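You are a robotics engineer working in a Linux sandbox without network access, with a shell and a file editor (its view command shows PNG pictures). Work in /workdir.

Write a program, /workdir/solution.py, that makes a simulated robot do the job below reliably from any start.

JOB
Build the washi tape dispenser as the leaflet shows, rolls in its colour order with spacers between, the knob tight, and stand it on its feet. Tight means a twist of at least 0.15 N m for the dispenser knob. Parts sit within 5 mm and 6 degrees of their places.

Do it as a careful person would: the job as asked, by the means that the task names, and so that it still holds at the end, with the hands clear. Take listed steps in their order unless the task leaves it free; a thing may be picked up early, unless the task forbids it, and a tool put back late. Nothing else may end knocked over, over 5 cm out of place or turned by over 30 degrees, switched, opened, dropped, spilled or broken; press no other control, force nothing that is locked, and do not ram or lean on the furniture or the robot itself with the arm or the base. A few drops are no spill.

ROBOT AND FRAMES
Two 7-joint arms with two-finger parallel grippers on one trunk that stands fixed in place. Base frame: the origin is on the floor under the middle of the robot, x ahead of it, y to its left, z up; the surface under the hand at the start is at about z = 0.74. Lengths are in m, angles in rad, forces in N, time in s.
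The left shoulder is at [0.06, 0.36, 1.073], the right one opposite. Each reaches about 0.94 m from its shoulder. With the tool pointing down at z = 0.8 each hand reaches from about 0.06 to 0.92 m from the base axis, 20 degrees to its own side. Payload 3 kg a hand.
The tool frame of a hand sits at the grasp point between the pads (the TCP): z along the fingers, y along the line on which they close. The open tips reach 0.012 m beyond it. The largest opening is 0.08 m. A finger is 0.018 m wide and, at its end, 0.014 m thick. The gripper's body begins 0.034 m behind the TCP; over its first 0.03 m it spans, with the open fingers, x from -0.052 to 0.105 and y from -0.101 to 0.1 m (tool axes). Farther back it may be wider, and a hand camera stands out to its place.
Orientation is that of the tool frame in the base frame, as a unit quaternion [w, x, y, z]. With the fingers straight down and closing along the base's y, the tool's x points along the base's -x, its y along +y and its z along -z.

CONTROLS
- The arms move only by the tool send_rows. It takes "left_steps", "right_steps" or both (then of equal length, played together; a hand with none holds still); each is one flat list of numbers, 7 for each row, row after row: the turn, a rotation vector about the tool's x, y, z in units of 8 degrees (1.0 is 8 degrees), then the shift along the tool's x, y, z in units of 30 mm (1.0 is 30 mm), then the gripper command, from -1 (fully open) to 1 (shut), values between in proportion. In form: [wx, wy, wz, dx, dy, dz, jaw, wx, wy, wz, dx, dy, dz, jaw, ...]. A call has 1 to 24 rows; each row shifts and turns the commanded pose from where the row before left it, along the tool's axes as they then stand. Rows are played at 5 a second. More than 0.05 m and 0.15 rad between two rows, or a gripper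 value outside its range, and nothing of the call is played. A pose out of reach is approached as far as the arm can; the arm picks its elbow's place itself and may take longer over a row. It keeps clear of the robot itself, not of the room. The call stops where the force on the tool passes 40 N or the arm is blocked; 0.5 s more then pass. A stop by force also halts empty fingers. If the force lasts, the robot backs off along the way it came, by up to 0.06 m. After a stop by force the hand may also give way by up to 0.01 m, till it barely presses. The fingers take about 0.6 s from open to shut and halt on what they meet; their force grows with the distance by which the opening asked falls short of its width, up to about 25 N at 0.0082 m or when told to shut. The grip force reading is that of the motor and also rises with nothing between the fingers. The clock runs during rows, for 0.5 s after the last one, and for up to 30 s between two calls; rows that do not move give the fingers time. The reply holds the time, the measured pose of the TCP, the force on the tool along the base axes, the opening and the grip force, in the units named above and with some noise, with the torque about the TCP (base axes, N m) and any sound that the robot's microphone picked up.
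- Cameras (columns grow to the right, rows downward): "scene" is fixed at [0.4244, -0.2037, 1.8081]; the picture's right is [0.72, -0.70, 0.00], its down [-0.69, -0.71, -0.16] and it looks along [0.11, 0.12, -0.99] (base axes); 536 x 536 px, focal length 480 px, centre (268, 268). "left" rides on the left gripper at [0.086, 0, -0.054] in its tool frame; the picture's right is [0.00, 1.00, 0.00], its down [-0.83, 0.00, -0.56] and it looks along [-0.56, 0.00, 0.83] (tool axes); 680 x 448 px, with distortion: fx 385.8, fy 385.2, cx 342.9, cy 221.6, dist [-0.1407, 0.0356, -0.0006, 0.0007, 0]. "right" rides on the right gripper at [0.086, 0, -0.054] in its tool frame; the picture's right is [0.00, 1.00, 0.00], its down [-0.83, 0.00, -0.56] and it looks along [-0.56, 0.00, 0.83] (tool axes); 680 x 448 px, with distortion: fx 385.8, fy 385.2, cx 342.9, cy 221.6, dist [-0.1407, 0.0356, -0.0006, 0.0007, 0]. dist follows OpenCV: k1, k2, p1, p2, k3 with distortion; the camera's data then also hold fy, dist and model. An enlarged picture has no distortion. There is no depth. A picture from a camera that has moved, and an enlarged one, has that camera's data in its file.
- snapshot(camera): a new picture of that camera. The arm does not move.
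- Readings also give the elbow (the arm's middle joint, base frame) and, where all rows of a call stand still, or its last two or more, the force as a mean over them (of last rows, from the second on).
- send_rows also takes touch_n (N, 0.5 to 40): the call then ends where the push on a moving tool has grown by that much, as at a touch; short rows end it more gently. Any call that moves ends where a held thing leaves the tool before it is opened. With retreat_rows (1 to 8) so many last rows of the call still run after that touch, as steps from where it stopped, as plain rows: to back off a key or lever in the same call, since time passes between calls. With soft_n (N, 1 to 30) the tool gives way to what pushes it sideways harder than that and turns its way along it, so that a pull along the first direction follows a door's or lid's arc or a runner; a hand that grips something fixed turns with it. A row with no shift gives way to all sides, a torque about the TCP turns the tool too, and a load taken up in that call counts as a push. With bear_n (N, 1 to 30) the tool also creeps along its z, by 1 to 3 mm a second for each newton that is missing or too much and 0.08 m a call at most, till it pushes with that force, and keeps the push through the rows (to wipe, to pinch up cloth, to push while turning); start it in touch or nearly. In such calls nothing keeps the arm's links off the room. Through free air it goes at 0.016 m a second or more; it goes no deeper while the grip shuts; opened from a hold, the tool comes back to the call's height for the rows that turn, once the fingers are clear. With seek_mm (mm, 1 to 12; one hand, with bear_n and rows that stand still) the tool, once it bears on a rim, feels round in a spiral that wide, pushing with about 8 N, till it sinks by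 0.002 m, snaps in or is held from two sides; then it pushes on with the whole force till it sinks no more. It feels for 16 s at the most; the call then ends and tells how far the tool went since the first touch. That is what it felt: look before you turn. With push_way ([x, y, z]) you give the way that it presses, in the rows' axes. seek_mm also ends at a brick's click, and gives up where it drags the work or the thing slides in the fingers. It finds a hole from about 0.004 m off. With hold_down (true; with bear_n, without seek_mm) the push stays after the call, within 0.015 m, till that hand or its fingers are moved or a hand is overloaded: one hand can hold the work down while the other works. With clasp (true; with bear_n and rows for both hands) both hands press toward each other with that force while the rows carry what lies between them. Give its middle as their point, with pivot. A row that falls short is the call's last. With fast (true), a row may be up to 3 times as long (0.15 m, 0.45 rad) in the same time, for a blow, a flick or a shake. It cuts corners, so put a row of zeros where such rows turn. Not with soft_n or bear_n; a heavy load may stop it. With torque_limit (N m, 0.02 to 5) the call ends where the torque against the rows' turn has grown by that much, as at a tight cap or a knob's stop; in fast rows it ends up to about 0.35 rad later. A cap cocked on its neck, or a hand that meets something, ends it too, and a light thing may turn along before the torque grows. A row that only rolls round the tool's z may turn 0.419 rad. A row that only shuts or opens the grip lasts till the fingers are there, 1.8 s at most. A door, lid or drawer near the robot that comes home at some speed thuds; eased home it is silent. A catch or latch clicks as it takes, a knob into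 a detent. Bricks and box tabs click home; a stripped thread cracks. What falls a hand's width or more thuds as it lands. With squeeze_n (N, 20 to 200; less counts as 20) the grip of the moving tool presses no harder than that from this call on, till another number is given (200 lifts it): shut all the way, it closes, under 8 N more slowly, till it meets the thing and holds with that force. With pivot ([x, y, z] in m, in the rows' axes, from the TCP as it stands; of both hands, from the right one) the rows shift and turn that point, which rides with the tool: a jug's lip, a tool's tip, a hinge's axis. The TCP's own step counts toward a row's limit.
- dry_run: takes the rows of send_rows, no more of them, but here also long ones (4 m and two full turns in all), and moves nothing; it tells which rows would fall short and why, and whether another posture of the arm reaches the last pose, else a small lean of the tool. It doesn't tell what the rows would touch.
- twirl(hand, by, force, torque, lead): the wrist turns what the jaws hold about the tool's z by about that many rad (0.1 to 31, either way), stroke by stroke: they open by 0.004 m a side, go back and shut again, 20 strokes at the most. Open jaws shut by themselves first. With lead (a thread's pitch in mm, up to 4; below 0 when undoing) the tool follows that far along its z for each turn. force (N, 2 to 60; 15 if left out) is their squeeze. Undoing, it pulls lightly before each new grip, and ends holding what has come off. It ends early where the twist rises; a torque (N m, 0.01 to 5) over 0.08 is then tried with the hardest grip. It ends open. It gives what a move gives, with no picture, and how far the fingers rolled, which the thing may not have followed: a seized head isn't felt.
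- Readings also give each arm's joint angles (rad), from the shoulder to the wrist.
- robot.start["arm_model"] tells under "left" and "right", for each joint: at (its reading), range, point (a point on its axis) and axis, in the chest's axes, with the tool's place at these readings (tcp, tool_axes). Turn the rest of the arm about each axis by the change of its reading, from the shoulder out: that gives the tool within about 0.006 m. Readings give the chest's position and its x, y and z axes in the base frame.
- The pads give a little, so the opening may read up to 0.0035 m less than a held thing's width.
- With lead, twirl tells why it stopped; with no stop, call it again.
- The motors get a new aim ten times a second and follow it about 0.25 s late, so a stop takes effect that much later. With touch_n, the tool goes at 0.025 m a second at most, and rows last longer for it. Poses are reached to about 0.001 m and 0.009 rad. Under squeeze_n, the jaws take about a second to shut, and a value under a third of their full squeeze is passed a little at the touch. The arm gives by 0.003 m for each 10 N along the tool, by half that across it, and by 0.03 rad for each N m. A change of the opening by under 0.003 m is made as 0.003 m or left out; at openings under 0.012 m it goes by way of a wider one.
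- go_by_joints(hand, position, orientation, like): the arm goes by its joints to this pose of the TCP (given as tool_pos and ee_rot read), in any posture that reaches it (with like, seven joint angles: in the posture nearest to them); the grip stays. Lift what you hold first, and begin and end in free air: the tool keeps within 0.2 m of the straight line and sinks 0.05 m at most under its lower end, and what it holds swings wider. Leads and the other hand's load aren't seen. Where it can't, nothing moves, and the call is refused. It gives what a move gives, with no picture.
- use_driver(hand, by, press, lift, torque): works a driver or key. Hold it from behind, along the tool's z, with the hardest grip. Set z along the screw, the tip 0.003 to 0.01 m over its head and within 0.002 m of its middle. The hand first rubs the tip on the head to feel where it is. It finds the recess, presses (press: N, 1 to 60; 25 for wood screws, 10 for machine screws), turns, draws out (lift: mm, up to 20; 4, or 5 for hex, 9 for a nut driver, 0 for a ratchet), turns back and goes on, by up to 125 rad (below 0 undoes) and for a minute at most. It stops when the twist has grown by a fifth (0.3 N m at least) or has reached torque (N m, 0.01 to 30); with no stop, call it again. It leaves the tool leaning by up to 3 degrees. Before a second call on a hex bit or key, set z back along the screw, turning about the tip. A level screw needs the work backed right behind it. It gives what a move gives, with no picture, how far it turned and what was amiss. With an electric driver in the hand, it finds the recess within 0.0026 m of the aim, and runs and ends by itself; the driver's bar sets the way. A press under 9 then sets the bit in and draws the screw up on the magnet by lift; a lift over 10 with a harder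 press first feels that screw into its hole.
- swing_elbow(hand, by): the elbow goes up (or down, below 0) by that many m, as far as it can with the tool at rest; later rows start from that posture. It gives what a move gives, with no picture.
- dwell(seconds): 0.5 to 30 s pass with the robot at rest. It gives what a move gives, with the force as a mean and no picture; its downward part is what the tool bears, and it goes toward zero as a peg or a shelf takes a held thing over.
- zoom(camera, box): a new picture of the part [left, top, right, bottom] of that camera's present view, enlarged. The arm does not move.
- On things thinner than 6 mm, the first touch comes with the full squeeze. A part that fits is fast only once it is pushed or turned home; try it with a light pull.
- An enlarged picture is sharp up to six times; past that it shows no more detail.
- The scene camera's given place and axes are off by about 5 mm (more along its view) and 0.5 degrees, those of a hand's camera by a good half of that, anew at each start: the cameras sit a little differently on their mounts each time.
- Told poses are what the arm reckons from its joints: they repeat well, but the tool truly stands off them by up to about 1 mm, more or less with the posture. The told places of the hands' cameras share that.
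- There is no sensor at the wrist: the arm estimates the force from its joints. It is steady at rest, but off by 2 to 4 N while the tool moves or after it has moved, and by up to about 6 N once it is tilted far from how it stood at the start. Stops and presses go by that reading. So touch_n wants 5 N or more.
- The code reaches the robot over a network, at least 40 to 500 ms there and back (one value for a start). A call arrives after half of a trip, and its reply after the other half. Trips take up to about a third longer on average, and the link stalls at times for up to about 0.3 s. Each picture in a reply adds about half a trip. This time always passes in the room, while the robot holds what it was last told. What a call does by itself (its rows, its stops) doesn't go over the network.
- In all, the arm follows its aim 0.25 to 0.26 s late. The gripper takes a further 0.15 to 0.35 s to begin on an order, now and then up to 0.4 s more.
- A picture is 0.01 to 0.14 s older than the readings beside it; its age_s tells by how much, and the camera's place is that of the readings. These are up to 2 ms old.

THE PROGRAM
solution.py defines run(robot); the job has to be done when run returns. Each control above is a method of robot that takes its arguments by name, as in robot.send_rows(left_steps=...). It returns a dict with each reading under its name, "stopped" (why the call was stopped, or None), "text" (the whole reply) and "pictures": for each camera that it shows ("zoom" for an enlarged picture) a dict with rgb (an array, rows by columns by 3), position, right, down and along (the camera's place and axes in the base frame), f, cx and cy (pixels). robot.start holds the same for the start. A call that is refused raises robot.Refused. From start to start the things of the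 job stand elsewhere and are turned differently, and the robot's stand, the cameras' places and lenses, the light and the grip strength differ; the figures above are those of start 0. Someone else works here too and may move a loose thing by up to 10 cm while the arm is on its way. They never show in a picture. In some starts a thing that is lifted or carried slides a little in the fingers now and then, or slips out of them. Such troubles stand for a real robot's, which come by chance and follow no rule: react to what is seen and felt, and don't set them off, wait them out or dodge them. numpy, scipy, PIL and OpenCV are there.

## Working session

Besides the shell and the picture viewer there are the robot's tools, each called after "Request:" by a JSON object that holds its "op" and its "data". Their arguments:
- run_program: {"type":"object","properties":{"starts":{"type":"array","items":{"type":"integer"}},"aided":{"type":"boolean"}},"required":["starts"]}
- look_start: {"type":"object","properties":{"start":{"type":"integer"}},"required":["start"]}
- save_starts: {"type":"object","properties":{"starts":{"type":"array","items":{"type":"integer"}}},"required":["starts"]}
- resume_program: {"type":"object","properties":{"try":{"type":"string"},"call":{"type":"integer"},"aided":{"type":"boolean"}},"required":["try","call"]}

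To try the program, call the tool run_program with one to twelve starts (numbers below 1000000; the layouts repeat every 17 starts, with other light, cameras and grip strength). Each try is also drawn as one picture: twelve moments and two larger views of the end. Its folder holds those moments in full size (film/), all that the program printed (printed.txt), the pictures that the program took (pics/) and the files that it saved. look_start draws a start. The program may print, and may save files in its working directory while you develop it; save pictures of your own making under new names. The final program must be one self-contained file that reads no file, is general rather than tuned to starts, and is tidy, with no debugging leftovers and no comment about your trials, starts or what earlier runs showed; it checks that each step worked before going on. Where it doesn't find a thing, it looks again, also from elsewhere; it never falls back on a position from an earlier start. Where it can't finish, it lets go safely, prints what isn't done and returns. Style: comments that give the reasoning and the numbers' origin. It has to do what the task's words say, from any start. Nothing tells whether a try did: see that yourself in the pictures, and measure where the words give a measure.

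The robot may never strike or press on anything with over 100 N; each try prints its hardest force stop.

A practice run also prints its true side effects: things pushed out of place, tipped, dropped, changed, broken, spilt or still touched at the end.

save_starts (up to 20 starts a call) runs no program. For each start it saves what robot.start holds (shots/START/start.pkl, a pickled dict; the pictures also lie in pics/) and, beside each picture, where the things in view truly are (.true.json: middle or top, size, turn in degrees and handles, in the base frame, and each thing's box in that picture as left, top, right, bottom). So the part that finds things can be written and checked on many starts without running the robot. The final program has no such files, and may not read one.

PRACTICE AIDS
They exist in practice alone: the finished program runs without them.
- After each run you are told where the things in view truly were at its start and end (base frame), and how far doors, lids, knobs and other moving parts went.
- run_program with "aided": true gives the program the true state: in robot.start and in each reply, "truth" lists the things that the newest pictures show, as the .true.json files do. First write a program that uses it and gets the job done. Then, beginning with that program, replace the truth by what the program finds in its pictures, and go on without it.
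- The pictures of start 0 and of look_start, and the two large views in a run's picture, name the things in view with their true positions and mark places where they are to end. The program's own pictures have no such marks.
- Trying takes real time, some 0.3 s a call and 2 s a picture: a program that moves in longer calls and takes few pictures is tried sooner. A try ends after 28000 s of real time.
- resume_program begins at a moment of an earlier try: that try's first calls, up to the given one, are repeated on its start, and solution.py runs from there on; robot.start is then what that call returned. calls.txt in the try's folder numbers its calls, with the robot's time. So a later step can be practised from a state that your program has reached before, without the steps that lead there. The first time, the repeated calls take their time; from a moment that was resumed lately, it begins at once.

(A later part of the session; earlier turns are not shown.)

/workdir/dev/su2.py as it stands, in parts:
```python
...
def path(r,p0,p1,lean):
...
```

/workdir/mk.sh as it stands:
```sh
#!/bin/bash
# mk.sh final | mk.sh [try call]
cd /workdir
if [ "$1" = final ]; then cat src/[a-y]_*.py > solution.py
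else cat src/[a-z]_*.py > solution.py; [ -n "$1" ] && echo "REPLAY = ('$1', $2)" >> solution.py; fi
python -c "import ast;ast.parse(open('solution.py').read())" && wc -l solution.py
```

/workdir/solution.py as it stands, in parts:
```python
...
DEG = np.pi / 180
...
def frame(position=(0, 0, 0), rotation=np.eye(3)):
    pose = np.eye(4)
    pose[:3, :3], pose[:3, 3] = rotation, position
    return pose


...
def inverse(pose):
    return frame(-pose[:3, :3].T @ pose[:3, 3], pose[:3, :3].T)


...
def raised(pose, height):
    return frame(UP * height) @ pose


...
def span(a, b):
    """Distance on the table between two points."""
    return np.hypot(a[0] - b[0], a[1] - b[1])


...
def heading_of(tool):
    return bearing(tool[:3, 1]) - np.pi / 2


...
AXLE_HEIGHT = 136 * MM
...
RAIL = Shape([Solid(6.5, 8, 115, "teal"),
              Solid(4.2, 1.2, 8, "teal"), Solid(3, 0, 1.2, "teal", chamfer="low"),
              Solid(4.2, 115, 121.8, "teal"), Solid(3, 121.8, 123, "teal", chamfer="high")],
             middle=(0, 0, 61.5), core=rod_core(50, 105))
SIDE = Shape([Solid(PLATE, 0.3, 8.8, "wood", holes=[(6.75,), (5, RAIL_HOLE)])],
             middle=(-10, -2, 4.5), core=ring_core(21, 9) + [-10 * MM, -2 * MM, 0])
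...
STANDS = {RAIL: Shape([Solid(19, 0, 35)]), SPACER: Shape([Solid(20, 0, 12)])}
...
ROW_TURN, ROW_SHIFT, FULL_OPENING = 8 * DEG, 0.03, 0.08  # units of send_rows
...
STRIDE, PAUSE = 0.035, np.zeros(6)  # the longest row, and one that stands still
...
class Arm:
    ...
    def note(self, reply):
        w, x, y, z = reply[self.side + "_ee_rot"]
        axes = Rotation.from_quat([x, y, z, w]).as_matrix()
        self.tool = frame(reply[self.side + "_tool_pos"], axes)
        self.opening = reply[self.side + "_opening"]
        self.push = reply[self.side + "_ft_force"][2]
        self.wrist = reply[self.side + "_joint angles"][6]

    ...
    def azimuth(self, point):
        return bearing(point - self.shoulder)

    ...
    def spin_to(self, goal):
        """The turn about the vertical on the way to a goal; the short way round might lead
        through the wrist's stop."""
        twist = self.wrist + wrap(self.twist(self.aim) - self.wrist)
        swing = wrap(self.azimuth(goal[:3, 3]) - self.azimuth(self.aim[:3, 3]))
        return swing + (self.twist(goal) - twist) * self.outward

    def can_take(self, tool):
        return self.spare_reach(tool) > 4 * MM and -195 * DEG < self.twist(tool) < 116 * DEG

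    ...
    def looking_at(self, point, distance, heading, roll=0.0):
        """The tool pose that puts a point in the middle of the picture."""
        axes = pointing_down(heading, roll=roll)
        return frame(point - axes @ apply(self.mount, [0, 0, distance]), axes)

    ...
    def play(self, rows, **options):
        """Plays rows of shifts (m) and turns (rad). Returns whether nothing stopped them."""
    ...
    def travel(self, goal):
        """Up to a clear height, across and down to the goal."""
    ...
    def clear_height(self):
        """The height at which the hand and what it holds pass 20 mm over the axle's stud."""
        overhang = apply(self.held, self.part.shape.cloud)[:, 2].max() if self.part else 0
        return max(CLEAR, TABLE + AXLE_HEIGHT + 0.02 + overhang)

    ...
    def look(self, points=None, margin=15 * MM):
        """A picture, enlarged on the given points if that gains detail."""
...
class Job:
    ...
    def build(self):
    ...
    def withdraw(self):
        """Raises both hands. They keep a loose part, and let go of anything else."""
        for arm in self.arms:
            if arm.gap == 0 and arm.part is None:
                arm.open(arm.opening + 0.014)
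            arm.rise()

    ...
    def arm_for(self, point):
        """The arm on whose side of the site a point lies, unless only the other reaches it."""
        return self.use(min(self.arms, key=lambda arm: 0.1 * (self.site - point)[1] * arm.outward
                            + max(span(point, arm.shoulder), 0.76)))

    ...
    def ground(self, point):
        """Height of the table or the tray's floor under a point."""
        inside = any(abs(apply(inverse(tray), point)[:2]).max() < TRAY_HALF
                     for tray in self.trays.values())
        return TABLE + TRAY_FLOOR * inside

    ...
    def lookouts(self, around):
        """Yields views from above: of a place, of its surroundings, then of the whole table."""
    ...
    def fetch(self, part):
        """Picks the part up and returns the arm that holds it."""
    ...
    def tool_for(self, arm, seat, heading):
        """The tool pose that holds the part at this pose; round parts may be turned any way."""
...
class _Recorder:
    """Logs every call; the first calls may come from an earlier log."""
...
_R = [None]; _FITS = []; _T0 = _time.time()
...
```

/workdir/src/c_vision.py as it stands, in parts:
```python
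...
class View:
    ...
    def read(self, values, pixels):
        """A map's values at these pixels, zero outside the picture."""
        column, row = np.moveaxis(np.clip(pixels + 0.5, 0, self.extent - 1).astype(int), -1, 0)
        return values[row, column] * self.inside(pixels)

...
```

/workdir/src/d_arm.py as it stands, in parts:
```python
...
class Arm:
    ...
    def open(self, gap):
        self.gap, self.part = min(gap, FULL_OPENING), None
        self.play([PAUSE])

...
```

```bash
cd /workdir && cat > dev/moves.py <<'E'
"""dev: moves.py RUNPREFIX... : true jumps of parts that nobody held, and poor fits"""
import sys,glob,re,numpy as np
sys.path.insert(0,'/workdir/dev')
for pre in sys.argv[1:]:
  for d in sorted(glob.glob(f'/workdir/runs/{pre}*')):
    last={};out=[];part=None
    try: lines=open(d+'/log.txt').read().split('\n')
    except OSError: continue
    for l in lines:
        m=re.match(r'\[(\d+) t=(\d+).*plan_grasp (.*?) \[(.*?)\]',l)
        if m:
            p=np.array(m[4].split(),float)
            if m[3] in last and np.linalg.norm(p-last[m[3]])>10: out.append(f"{m[1]}:{m[3]} {(p-last[m[3]]).round()} z{p[2]:.0f}")
            last[m[3]]=p;part=m[3]
        m=re.match(r' +fit (\w+) q=([\d.]+)',l)
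        if m and float(m[2])<0.68: out.append(f"{m[1]}({part}) q{m[2]}")
    print(d.split('/')[-1],' | '.join(out))
E
python dev/moves.py 016 | cut -c1-400; python dev/moves.py 014 | cut -c1-200; cat src/c_vision.py
```

```text
016_start1 measure_held(knob) q0.66
016_start11 
016_start12 fetch(yellow roll) q0.00 | 110:yellow roll [ 4. 63.  1.] z744
016_start15 
016_start16 
016_start17 
016_start2 
016_start4 fetch(orange roll) q0.00 | 78:orange roll [ 44. -78.   1.] z744
016_start5 
016_start6 
016_start7 
016_start9 close_up(side) q0.40
014_start0 
014_start1 see_axle(knob) q0.00
014_start10 
014_start11 see_axle(None) q0.64 | see_axle(None) q0.62 | see_axle(None) q0.63
014_start12 stroke(knob) q0.43 | see_axle(knob) q0.00 | see_axle(knob) q0.00 | see_axle(knob) q0.00
014_start13 fetch(side) q0.65 | fetch(knob) q0.00 | 224:knob [-53.  47.   1.] z745
014_start14 stroke(knob) q0.55
014_start16 see_axle(knob) q0.37
014_start3 fetch(side) q0.58
014_start7 fetch(orange roll) q0.00 | 74:orange roll [ 48. -38.   0.] z741 | measure_held(knob) q0.00 | see_axle(knob) q0.67 | is_standing(knob) q0.46 | is_standing(knob) q0.00 | is_standing(knob) q0.
014_start8 
014_start9 
# ------------------------------------------------------------------------------------ vision

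GOOD_FIT = 0.65  # the right place has 0.8 to 1 of an outline on edges, a wrong one about half


class View:
    """One picture, with the poses of tool and camera. blockers are what stands in its way,
    as pairs of solids and their pose."""

    def __init__(self, picture, tool, mount, gains, blockers):
        self.picture, self.tool, self.blockers = picture, tool, list(blockers)
        self.camera = tool @ mount
        self.eye = self.camera[:3, 3]
        image = cv2.GaussianBlur((picture["rgb"] * gains).astype(np.float32), (0, 0), 0.8)
        self.extent = np.array(image.shape[1::-1])
        self.hsv = cv2.cvtColor(image, cv2.COLOR_RGB2HSV)
        # Shadows change brightness alone, so for edges it counts less than colour.
        self.image = image - 0.6 * image.mean(2, keepdims=True)
        self.maps = {}

    def pixels(self, points):
        return project(self.picture, self.camera, points)

    def pixel_size(self, point):
        return np.linalg.norm(point - self.eye) / self.picture["f"]

    def inside(self, pixels):
        return ((pixels > 2) & (pixels < self.extent - 3)).all(-1)

    def shows(self, points):
        shown = self.inside(self.pixels(points))
        for solids, pose in self.blockers:
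            back = inverse(pose)
            shown &= ~hidden(apply(back, points), apply(back, self.eye), solids, MM)
        return shown

    def read(self, values, pixels):
        """A map's values at these pixels, zero outside the picture."""
        column, row = np.moveaxis(np.clip(pixels + 0.5, 0, self.extent - 1).astype(int), -1, 0)
        return values[row, column] * self.inside(pixels)

    def colour(self, name):
        if name not in self.maps:
            hue, width, least, most = COLOURS[name]
            h, s, v = np.moveaxis(self.hsv, -1, 0)
            self.maps[name] = ((abs((h - hue + 180) % 360 - 180) <= width) & (s >= least)
                               & (s <= most) & (v > (90 if name == "white" else 20)))
        return self.maps[name]

    def orientation(self, blur):
        """Edge directions as complex numbers of twice the angle, near 1 in size on any clear
        edge, so that neither the light nor the background's colour decides a match."""
        if blur not in self.maps:
            slope = slopes(self.image, blur)
            self.maps[blur] = (slope ** 2).sum(-1) / ((abs(slope) ** 2).sum(-1) + 150)
        return self.maps[blur]

    def border(self, colour, blur):
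        """The direction in which a colour ends, as complex numbers."""
        if (colour, blur) not in self.maps:
            self.maps[colour, blur] = -slopes(self.colour(colour).astype(np.float32), blur)
        return self.maps[colour, blur]

    def outline(self, shape, pose, sure=False):
        """The shape's edge points that are in sight, their outward normals in the picture as
        complex numbers, and the share of the whole outline that they make up."""
        points, *vectors = shape.edges(pose, self.eye, sure)
        keep = self.shows(points)
        points = points[keep]
        along, outward = ((self.pixels(points + 0.1 * MM * vector[keep]) - self.pixels(points))
                          @ [1, 1j] for vector in vectors)
        normals = 1j * along / (abs(along) + 1e-12)
        normals *= np.where((outward * normals.conj()).real < 0, -1, 1)
        return points, normals, keep.sum() / max(len(keep), 1)

    def colour_share(self, shape, pose, shifts=np.zeros((1, 1, 3))):
        hits = [self.read(self.colour(colour), self.pixels(points[self.shows(points)] + shifts))
                for colour, points in shape.paint(pose, self.eye)]
        hits = np.hstack(hits) if hits else np.zeros((len(shifts), 0))
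        return hits.mean(1) if hits.shape[1] > 3 else np.ones(len(shifts))

    def scores(self, shape, pose, shifts, step):
        """How well edges and colour match for each shift of the pose, at a grain of step m."""
        points, normals, seen = self.outline(shape, pose)
        if seen < 0.25:
            return np.zeros(len(shifts))
        blur = max(1, round(0.45 * step / self.pixel_size(points.mean(0))))
        pixels = self.pixels(points + shifts[:, None])
        match = self.read(self.orientation(blur), pixels) * normals.conj() ** 2
        if shape.colour:
            match += self.read(self.border(shape.colour, blur), pixels) * normals.conj()
        # Rare directions weigh more, so that a rod's short ends count as much as its sides.
        weights = 1 / ((normals[:, None] * normals.conj()).real ** 2).sum(1)
        return (match.real @ weights / weights.sum() * min(1, seen + 0.3)
                + 0.4 * self.colour_share(shape, pose, shifts[:, None]))

    def nearest_edges(self, points, normals, window):
        """Offsets (pixels) along the normals to the strongest edges, and which ones are clear."""
        steps = np.arange(-window - 1, window + 1.01, 0.5)
        profile = 0
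        for aside in (-1.5j, 0, 1.5j):
            line = (self.pixels(points) @ [1, 1j])[:, None] + (steps + aside) * normals[:, None]
            profile = profile + cv2.remap(self.image, np.float32(line.real), np.float32(line.imag),
                                          cv2.INTER_CUBIC) / 3
        slope = np.linalg.norm(profile[:, 2:] - profile[:, :-2], axis=2)
        best = slope[:, 1:-1].argmax(1) + 1
        before, peak, after = (slope[np.arange(len(best)), best + k] for k in (-1, 0, 1))
        between = 0.5 * (before - after) / np.minimum(before - 2 * peak + after, -1e-6)
        clear = (peak > 2) & (peak >= before) & (peak >= after)
        return steps[best + 1] + 0.5 * np.clip(between, -1, 1), clear

    def quality(self, shape, pose):
        """Share of the visible outline that lies on edges; zero unless the colour is right."""
        points, normals, seen = self.outline(shape, pose, sure=True)
        if seen < 0.35 or len(points) < 12 or self.colour_share(shape, pose)[0] < 0.5:
            return 0.0
        # With this blur an edge counts up to about 0.7 mm away, the rings' play on the axle.
        blur = max(1, round(0.3 * MM / self.pixel_size(points.mean(0))))
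        found = self.read(self.orientation(blur), self.pixels(points)) * normals.conj() ** 2
        matched = found.real > np.maximum(0.7 * abs(found), 0.1)
        # Long straight edges match even where the thing has slid along them, so the direction
        # that fits worst counts for half.
        weights = (normals * np.exp(1j * np.arange(12) * 15 * DEG)[:, None]).real ** 2
        worst = ((weights @ matched + 1.5 * matched.mean()) / (weights.sum(1) + 2)).min()
        return (matched.mean() + worst) / 2


def slopes(image, blur):
    """Gradients as complex numbers, scaled so that a step reads as its height."""
    image = cv2.GaussianBlur(image, (0, 0), blur)
    return (cv2.Sobel(image, -1, 1, 0) + 1j * cv2.Sobel(image, -1, 0, 1)) * (2.5 * blur / 8)


def project(lens, camera, points):
    local = (np.asarray(points) - camera[:3, 3]) @ camera[:3, :3]
    depth = np.maximum(local[..., 2], 1e-3)
    # The distortion formula folds back far outside the picture.
    x, y = np.clip(local[..., 0] / depth, -1.5, 1.5), np.clip(local[..., 1] / depth, -1.5, 1.5)
    if "dist" in lens:
        k1, k2, p1, p2, k3 = lens["dist"]
        r2 = x * x + y * y
        radial = 1 + r2 * (k1 + r2 * (k2 + r2 * k3))
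        x, y = (x * radial + 2 * p1 * x * y + p2 * (r2 + 2 * x * x),
                y * radial + 2 * p2 * x * y + p1 * (r2 + 2 * y * y))
    return np.stack([lens["f"] * x + lens["cx"], lens.get("fy", lens["f"]) * y + lens["cy"]], -1)


def lattice(reach, step):
    """All points of a grid with this step, out to reach on each axis."""
    counts = 2 * np.ceil(np.divide(reach, step)).astype(int) + 1
    axes = [np.linspace(-end, end, count) for end, count in zip(reach, counts)]
    return np.array(list(itertools.product(*axes)))


def strides(shape, pose, basis, step):
    """The shifts and turns about the basis frame that move the shape by about one step."""
    points = apply(inverse(basis) @ pose, shape.cloud) ** 2
    levers = np.sqrt((points.sum(1, keepdims=True) - points).max(0))
    return np.r_[step, step, step, 1.3 * step / levers]


def search(view, shape, pose, basis, reach, step):
    """The best pose on a grid of shifts and turns about the basis frame."""
    shifts = lattice(reach[:3], step) @ basis[:3, :3].T
    best, best_score = pose, -np.inf
    for turn in lattice(reach[3:], strides(shape, pose, basis, step)[3:]):
        trial = turned(pose, basis[:3, 3], basis[:3, :3] @ turn)
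        # The small cost of a turn settles ties in favour of the expected pose.
        scores = view.scores(shape, trial, shifts, step) - 0.002 * np.linalg.norm(turn)
        if scores.max() > best_score:
            best, best_score = frame(shifts[scores.argmax()]) @ trial, scores.max()
    return best


def refine(view, shape, pose, expected, basis, spread):
    """Least squares on sub-pixel edges near a pose. spread tells for each shift and turn about
    the basis frame how far the thing may plausibly be from the expected pose; zero holds it."""
    free = np.flatnonzero(spread)
    spread = np.asarray(spread)[free]

    def moved(units):
        six = np.zeros(6)
        six[free] = units * spread
        return basis @ nudge(six) @ inverse(basis)

    units = offset(basis, pose @ inverse(expected) @ basis)[free] / spread
    for window in (1.2 * MM, 0.8 * MM, 0.55 * MM):
        points, normals, _ = view.outline(shape, moved(units) @ expected)
        if len(points) < 12:
            break
        size = view.pixel_size(points.mean(0))
        offsets, clear = view.nearest_edges(points, normals, max(2.0, window / size))
        resting = apply(inverse(moved(units)), points)
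        flow = [view.pixels(apply(moved(units + 0.01 * e), resting)) - view.pixels(points)
                for e in np.eye(len(free))]
        rates = (np.array(flow) @ [1, 1j] * normals.conj()).real.T[clear] * size / 0.01
        gaps, change = offsets[clear] * size, np.zeros(len(free))
        # Errors of neighbouring points go together: an outline is worth about 20 independent
        # points, each good to 0.15 mm. Beyond twice its spread, the expectation loses weight.
        worth = 20 / max(len(gaps), 20) / (0.15 * MM) ** 2
        trust = np.eye(len(free)) / (1 + units @ units / 4)
        for _ in range(6):
            weights = worth / (1 + ((gaps - rates @ change) / (0.3 * window)) ** 2)
            change = np.linalg.solve(rates.T * weights @ rates + trust,
                                     rates.T * weights @ gaps - trust @ units)
        units += change
    return moved(units) @ expected


def locate(view, shape, expected, reaches, spread, basis=None):
    """Fits a shape where it is expected and, coarse to fine, within each of the reaches until
    one fit is beyond doubt. Returns the best pose and the quality of its fit.

    reaches and spread refer to the basis frame, by default the base axes at the shape's middle.
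    """
    basis = frame(apply(expected, shape.middle)) if basis is None else basis
    finest = max(MM, 1.5 * view.pixel_size(apply(expected, shape.middle)))

    def judged(pose, bonus):
        pose = refine(view, shape, pose, expected, basis, spread)
        quality = view.quality(shape, pose)
        return quality + view.scores(shape, pose, np.zeros((1, 3)), finest)[0] + bonus, quality, pose

    fits = [judged(expected, 0.05)]
    for reach in reaches:
        pose = search(view, shape, expected, basis, reach, 3 * finest)
        near = np.minimum(reach, strides(shape, expected, basis, 3 * finest))
        for _ in range(2):
            centre = frame(apply(pose @ inverse(expected), basis[:3, 3]), basis[:3, :3])
            pose = search(view, shape, pose, centre, near, finest)
        fits.append(judged(pose, 0))
        _, quality, pose = max(fits, key=lambda fit: fit[0])
        if quality > GOOD_FIT + 0.15:
            break
    return pose, quality


def locate_resting(view, shape, pose, reach=10 * MM, turn=8 * DEG, rise=0.4 * MM):
    """Fits a thing that stands level, at about the given height."""
    if shape.round and abs(pose[2, 2]) > 0.9:
        turn = 0
    reaches = [[reach, reach, 0, 0, 0, angle] for angle in sorted({min(turn, 25 * DEG), turn})]
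    return locate(view, shape, pose, reaches, [5 * MM, 5 * MM, rise, 0, 0, min(turn, 5 * DEG)])


def find(view, shape, pose, radius, count=4):
    """All good fits of a resting thing within a radius of the pose, turned any way, best first."""
    step, cell = 3 * MM, 45 * MM
    middle = apply(pose, shape.middle)
    shifts = lattice([radius, radius, 0], step)
    shifts = shifts[view.inside(view.pixels(middle + shifts))]
    scores = np.zeros(len(shifts))
    if shape.core is not None:
        core = apply(pose, shape.core) if abs(pose[2, 2]) > 0.9 else middle[None]
        scores = view.read(view.colour(shape.colour), view.pixels(core + shifts[:, None])).mean(1)
        shifts, scores = shifts[scores > 0.6], scores[scores > 0.6]
    if abs(pose[2, 2]) > 0.9 and shape.coaxial:
        # Round solids look the same however they are turned, but not from wherever they are seen.
        rounds = Shape(shape.coaxial, shape.covers)
        cells = np.round(shifts / cell) * cell
        for centre in np.unique(cells, axis=0):
            here = (cells == centre).all(1)
            scores[here] = view.scores(rounds, frame(centre) @ pose, shifts[here] - centre, step)
    fits = []
    for _ in range(count):
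        if not len(scores):
            break
        best = shifts[scores.argmax()]
        fit, quality = locate_resting(view, shape, frame(best) @ pose, 12 * MM, np.pi, 0)
        whole = view.inside(view.pixels(apply(fit, shape.cloud))).mean() > 0.9
        new = all(span(fit[:3, 3], other[:3, 3]) > 0.02 for other, _ in fits)
        if quality > GOOD_FIT and whole and new:
            fits.append((fit, quality))
        others = np.linalg.norm(shifts - best, axis=1) > 20 * MM
        shifts, scores = shifts[others], scores[others]
    return sorted(fits, key=lambda fit: -fit[1])


def find_tray(view, middle):
    """The pose of a tray, given the middle of the parts that lie on it, or None."""
    pose = upright([middle[0], middle[1], TABLE])
    pose = search(view, TRAY, pose, pose, [0.07, 0.07, 0, 0, 0, 45 * DEG], 7 * MM)
    pose = search(view, TRAY, pose, pose, [9 * MM, 9 * MM, 0, 0, 0, 3 * DEG], 3 * MM)
    # Of the score, 0.4 comes from having no colour to match.
    return pose if view.scores(TRAY, pose, np.zeros((1, 3)), 3 * MM)[0] > 0.7 else None
```

```bash
cd /workdir && cat dev/sub.py && cat > dev/drop_test.py <<'E'


# ---- dev: drop parts on the way and record how they land
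def run(robot):
    import builtins
    _R[0] = _Recorder(robot)
    log = open("log.txt", "w"); _print = builtins.print
    def p(*a, **k):
        _print(*a, **k, file=log); log.flush()
        if str(a[0]).startswith("DROP"): _print(*a)
    globals()["print"] = p
    job = Job(_R[0]); job.todo = job.todo[:2]; job.build()
    rng = np.random.default_rng(int(abs(job.site[0]) * 1e7) % 100000)
    names = ["pink roll", "spacer 1", "green roll", "spacer 2", "side", "spacer 3", "knob", "purple roll", "rail"]
    states = []
    for name in names:
        part = next(q for q in job.parts if q.name == name)
        try:
            arm = job.fetch(part)
            origin = part.pose[:3, 3].copy()
            heading = arm.azimuth(job.axle[:3, 3]) if part.shape is not SIDE else heading_of(job.axle @ part.seat @ inverse(arm.held))
            h = max(AXLE_HEIGHT - part.seat[2, 3] + 0.035, 0.04)
            goal = job.tool_for(arm, raised(job.axle @ part.seat, h), heading)
            goal = frame(np.r_[rng.normal(size=2) * 0.008, 0]) @ goal
            start = raised(arm.aim, arm.clear_height() - arm.aim[2, 3])
            rows = arm.rows(arm.aim, start, STRIDE) + [PAUSE] + arm.rows(start, raised(goal, max(0, arm.clear_height() - goal[2, 3])), STRIDE, arm.spin_to(goal)) + [PAUSE] * 4
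            k = int(rng.integers(3, len(rows)))
            rows = rows[:k + 5]
            if len(rows) > 24: arm.play(rows[:len(rows) - 24]); k -= len(rows) - 24; rows = rows[-24:]
            steps = [float(v) for i, row in enumerate(rows) for v in (*row[3:] / ROW_TURN, *row[:3] / ROW_SHIFT, 1 if i < k - 2 else -1)]
            r = _R[0].send_rows(**{arm.side + "_steps": steps}); arm.note(r); arm.aim = arm.tool.copy(); arm.open(0.08)
            at = arm.tool[:3, 3].copy(); part.pose = None
            pos = None
            for view, spot in itertools.islice(job.lookouts((at + origin) / 2), 5):
                ts = [t for t in _R[0].truth if name.split()[0 if not name.startswith("sp") else 0] in t["name"]]
                if name.startswith("sp"): ts = [t for t in ts if "disc" in t["name"] and (abs(t["centre"][2] - .7535) > .0012 or t["tilt"] > 1 or all(span(np.array(t["centre"]), (job.trays[s] @ q)[:3, 3]) > .004 for s, _, q in job.stands)) and all(np.linalg.norm(np.array(t["centre"]) - o) > .003 for o in states)]
                if ts: pos = np.array(ts[0]["centre"]); break
            if pos is None: print("DROP", name, "not seen"); continue
            states.append(pos)
            a2 = job.arm_for(pos); first = _R[0].n
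            for d, turn in ((0.3, 0), (0.2, 0), (0.2, 70), (0.2, -70)):
                pose = a2.looking_at(pos, d, a2.azimuth(pos) + turn * DEG)
                if a2.can_take(pose) and (d > .25 or span(pose[:3, 3], job.axle[:3, 3]) > .13): a2.travel(pose); a2.look()
            print("DROP", name, f"row {k}/{len(rows)} calls {first}-{_R[0].n} z {pos[2]*1e3:.1f} tilt {ts[0]['tilt']} from axle {span(pos, job.axle[:3,3])*1e3:.0f} ground {job.ground(pos)}")
        except (Retry, Failure) as e:
            print("DROP", name, "failed", e); job.withdraw()
    _pickle.dump(dict(mounts={a.side: a.mount for a in job.arms}, gains={a.side: a.gains for a in job.arms}, trays=job.trays, axle=job.axle, site=job.site, stands=[(s, "rail" if sh is STANDS[RAIL] else "spacer", q) for s, sh, q in job.stands]), open("state.pkl", "wb"))
E
./mk.sh && cat dev/drop_test.py >> solution.py && python -c "import ast;ast.parse(open('solution.py').read())"
```

```text
def sub(f,a,b):
    f='/workdir/src/'+f
    s=open(f).read(); assert s.count(a)==1,(f,a,s.count(a)); open(f,'w').write(s.replace(a,b))
1712 solution.py
```

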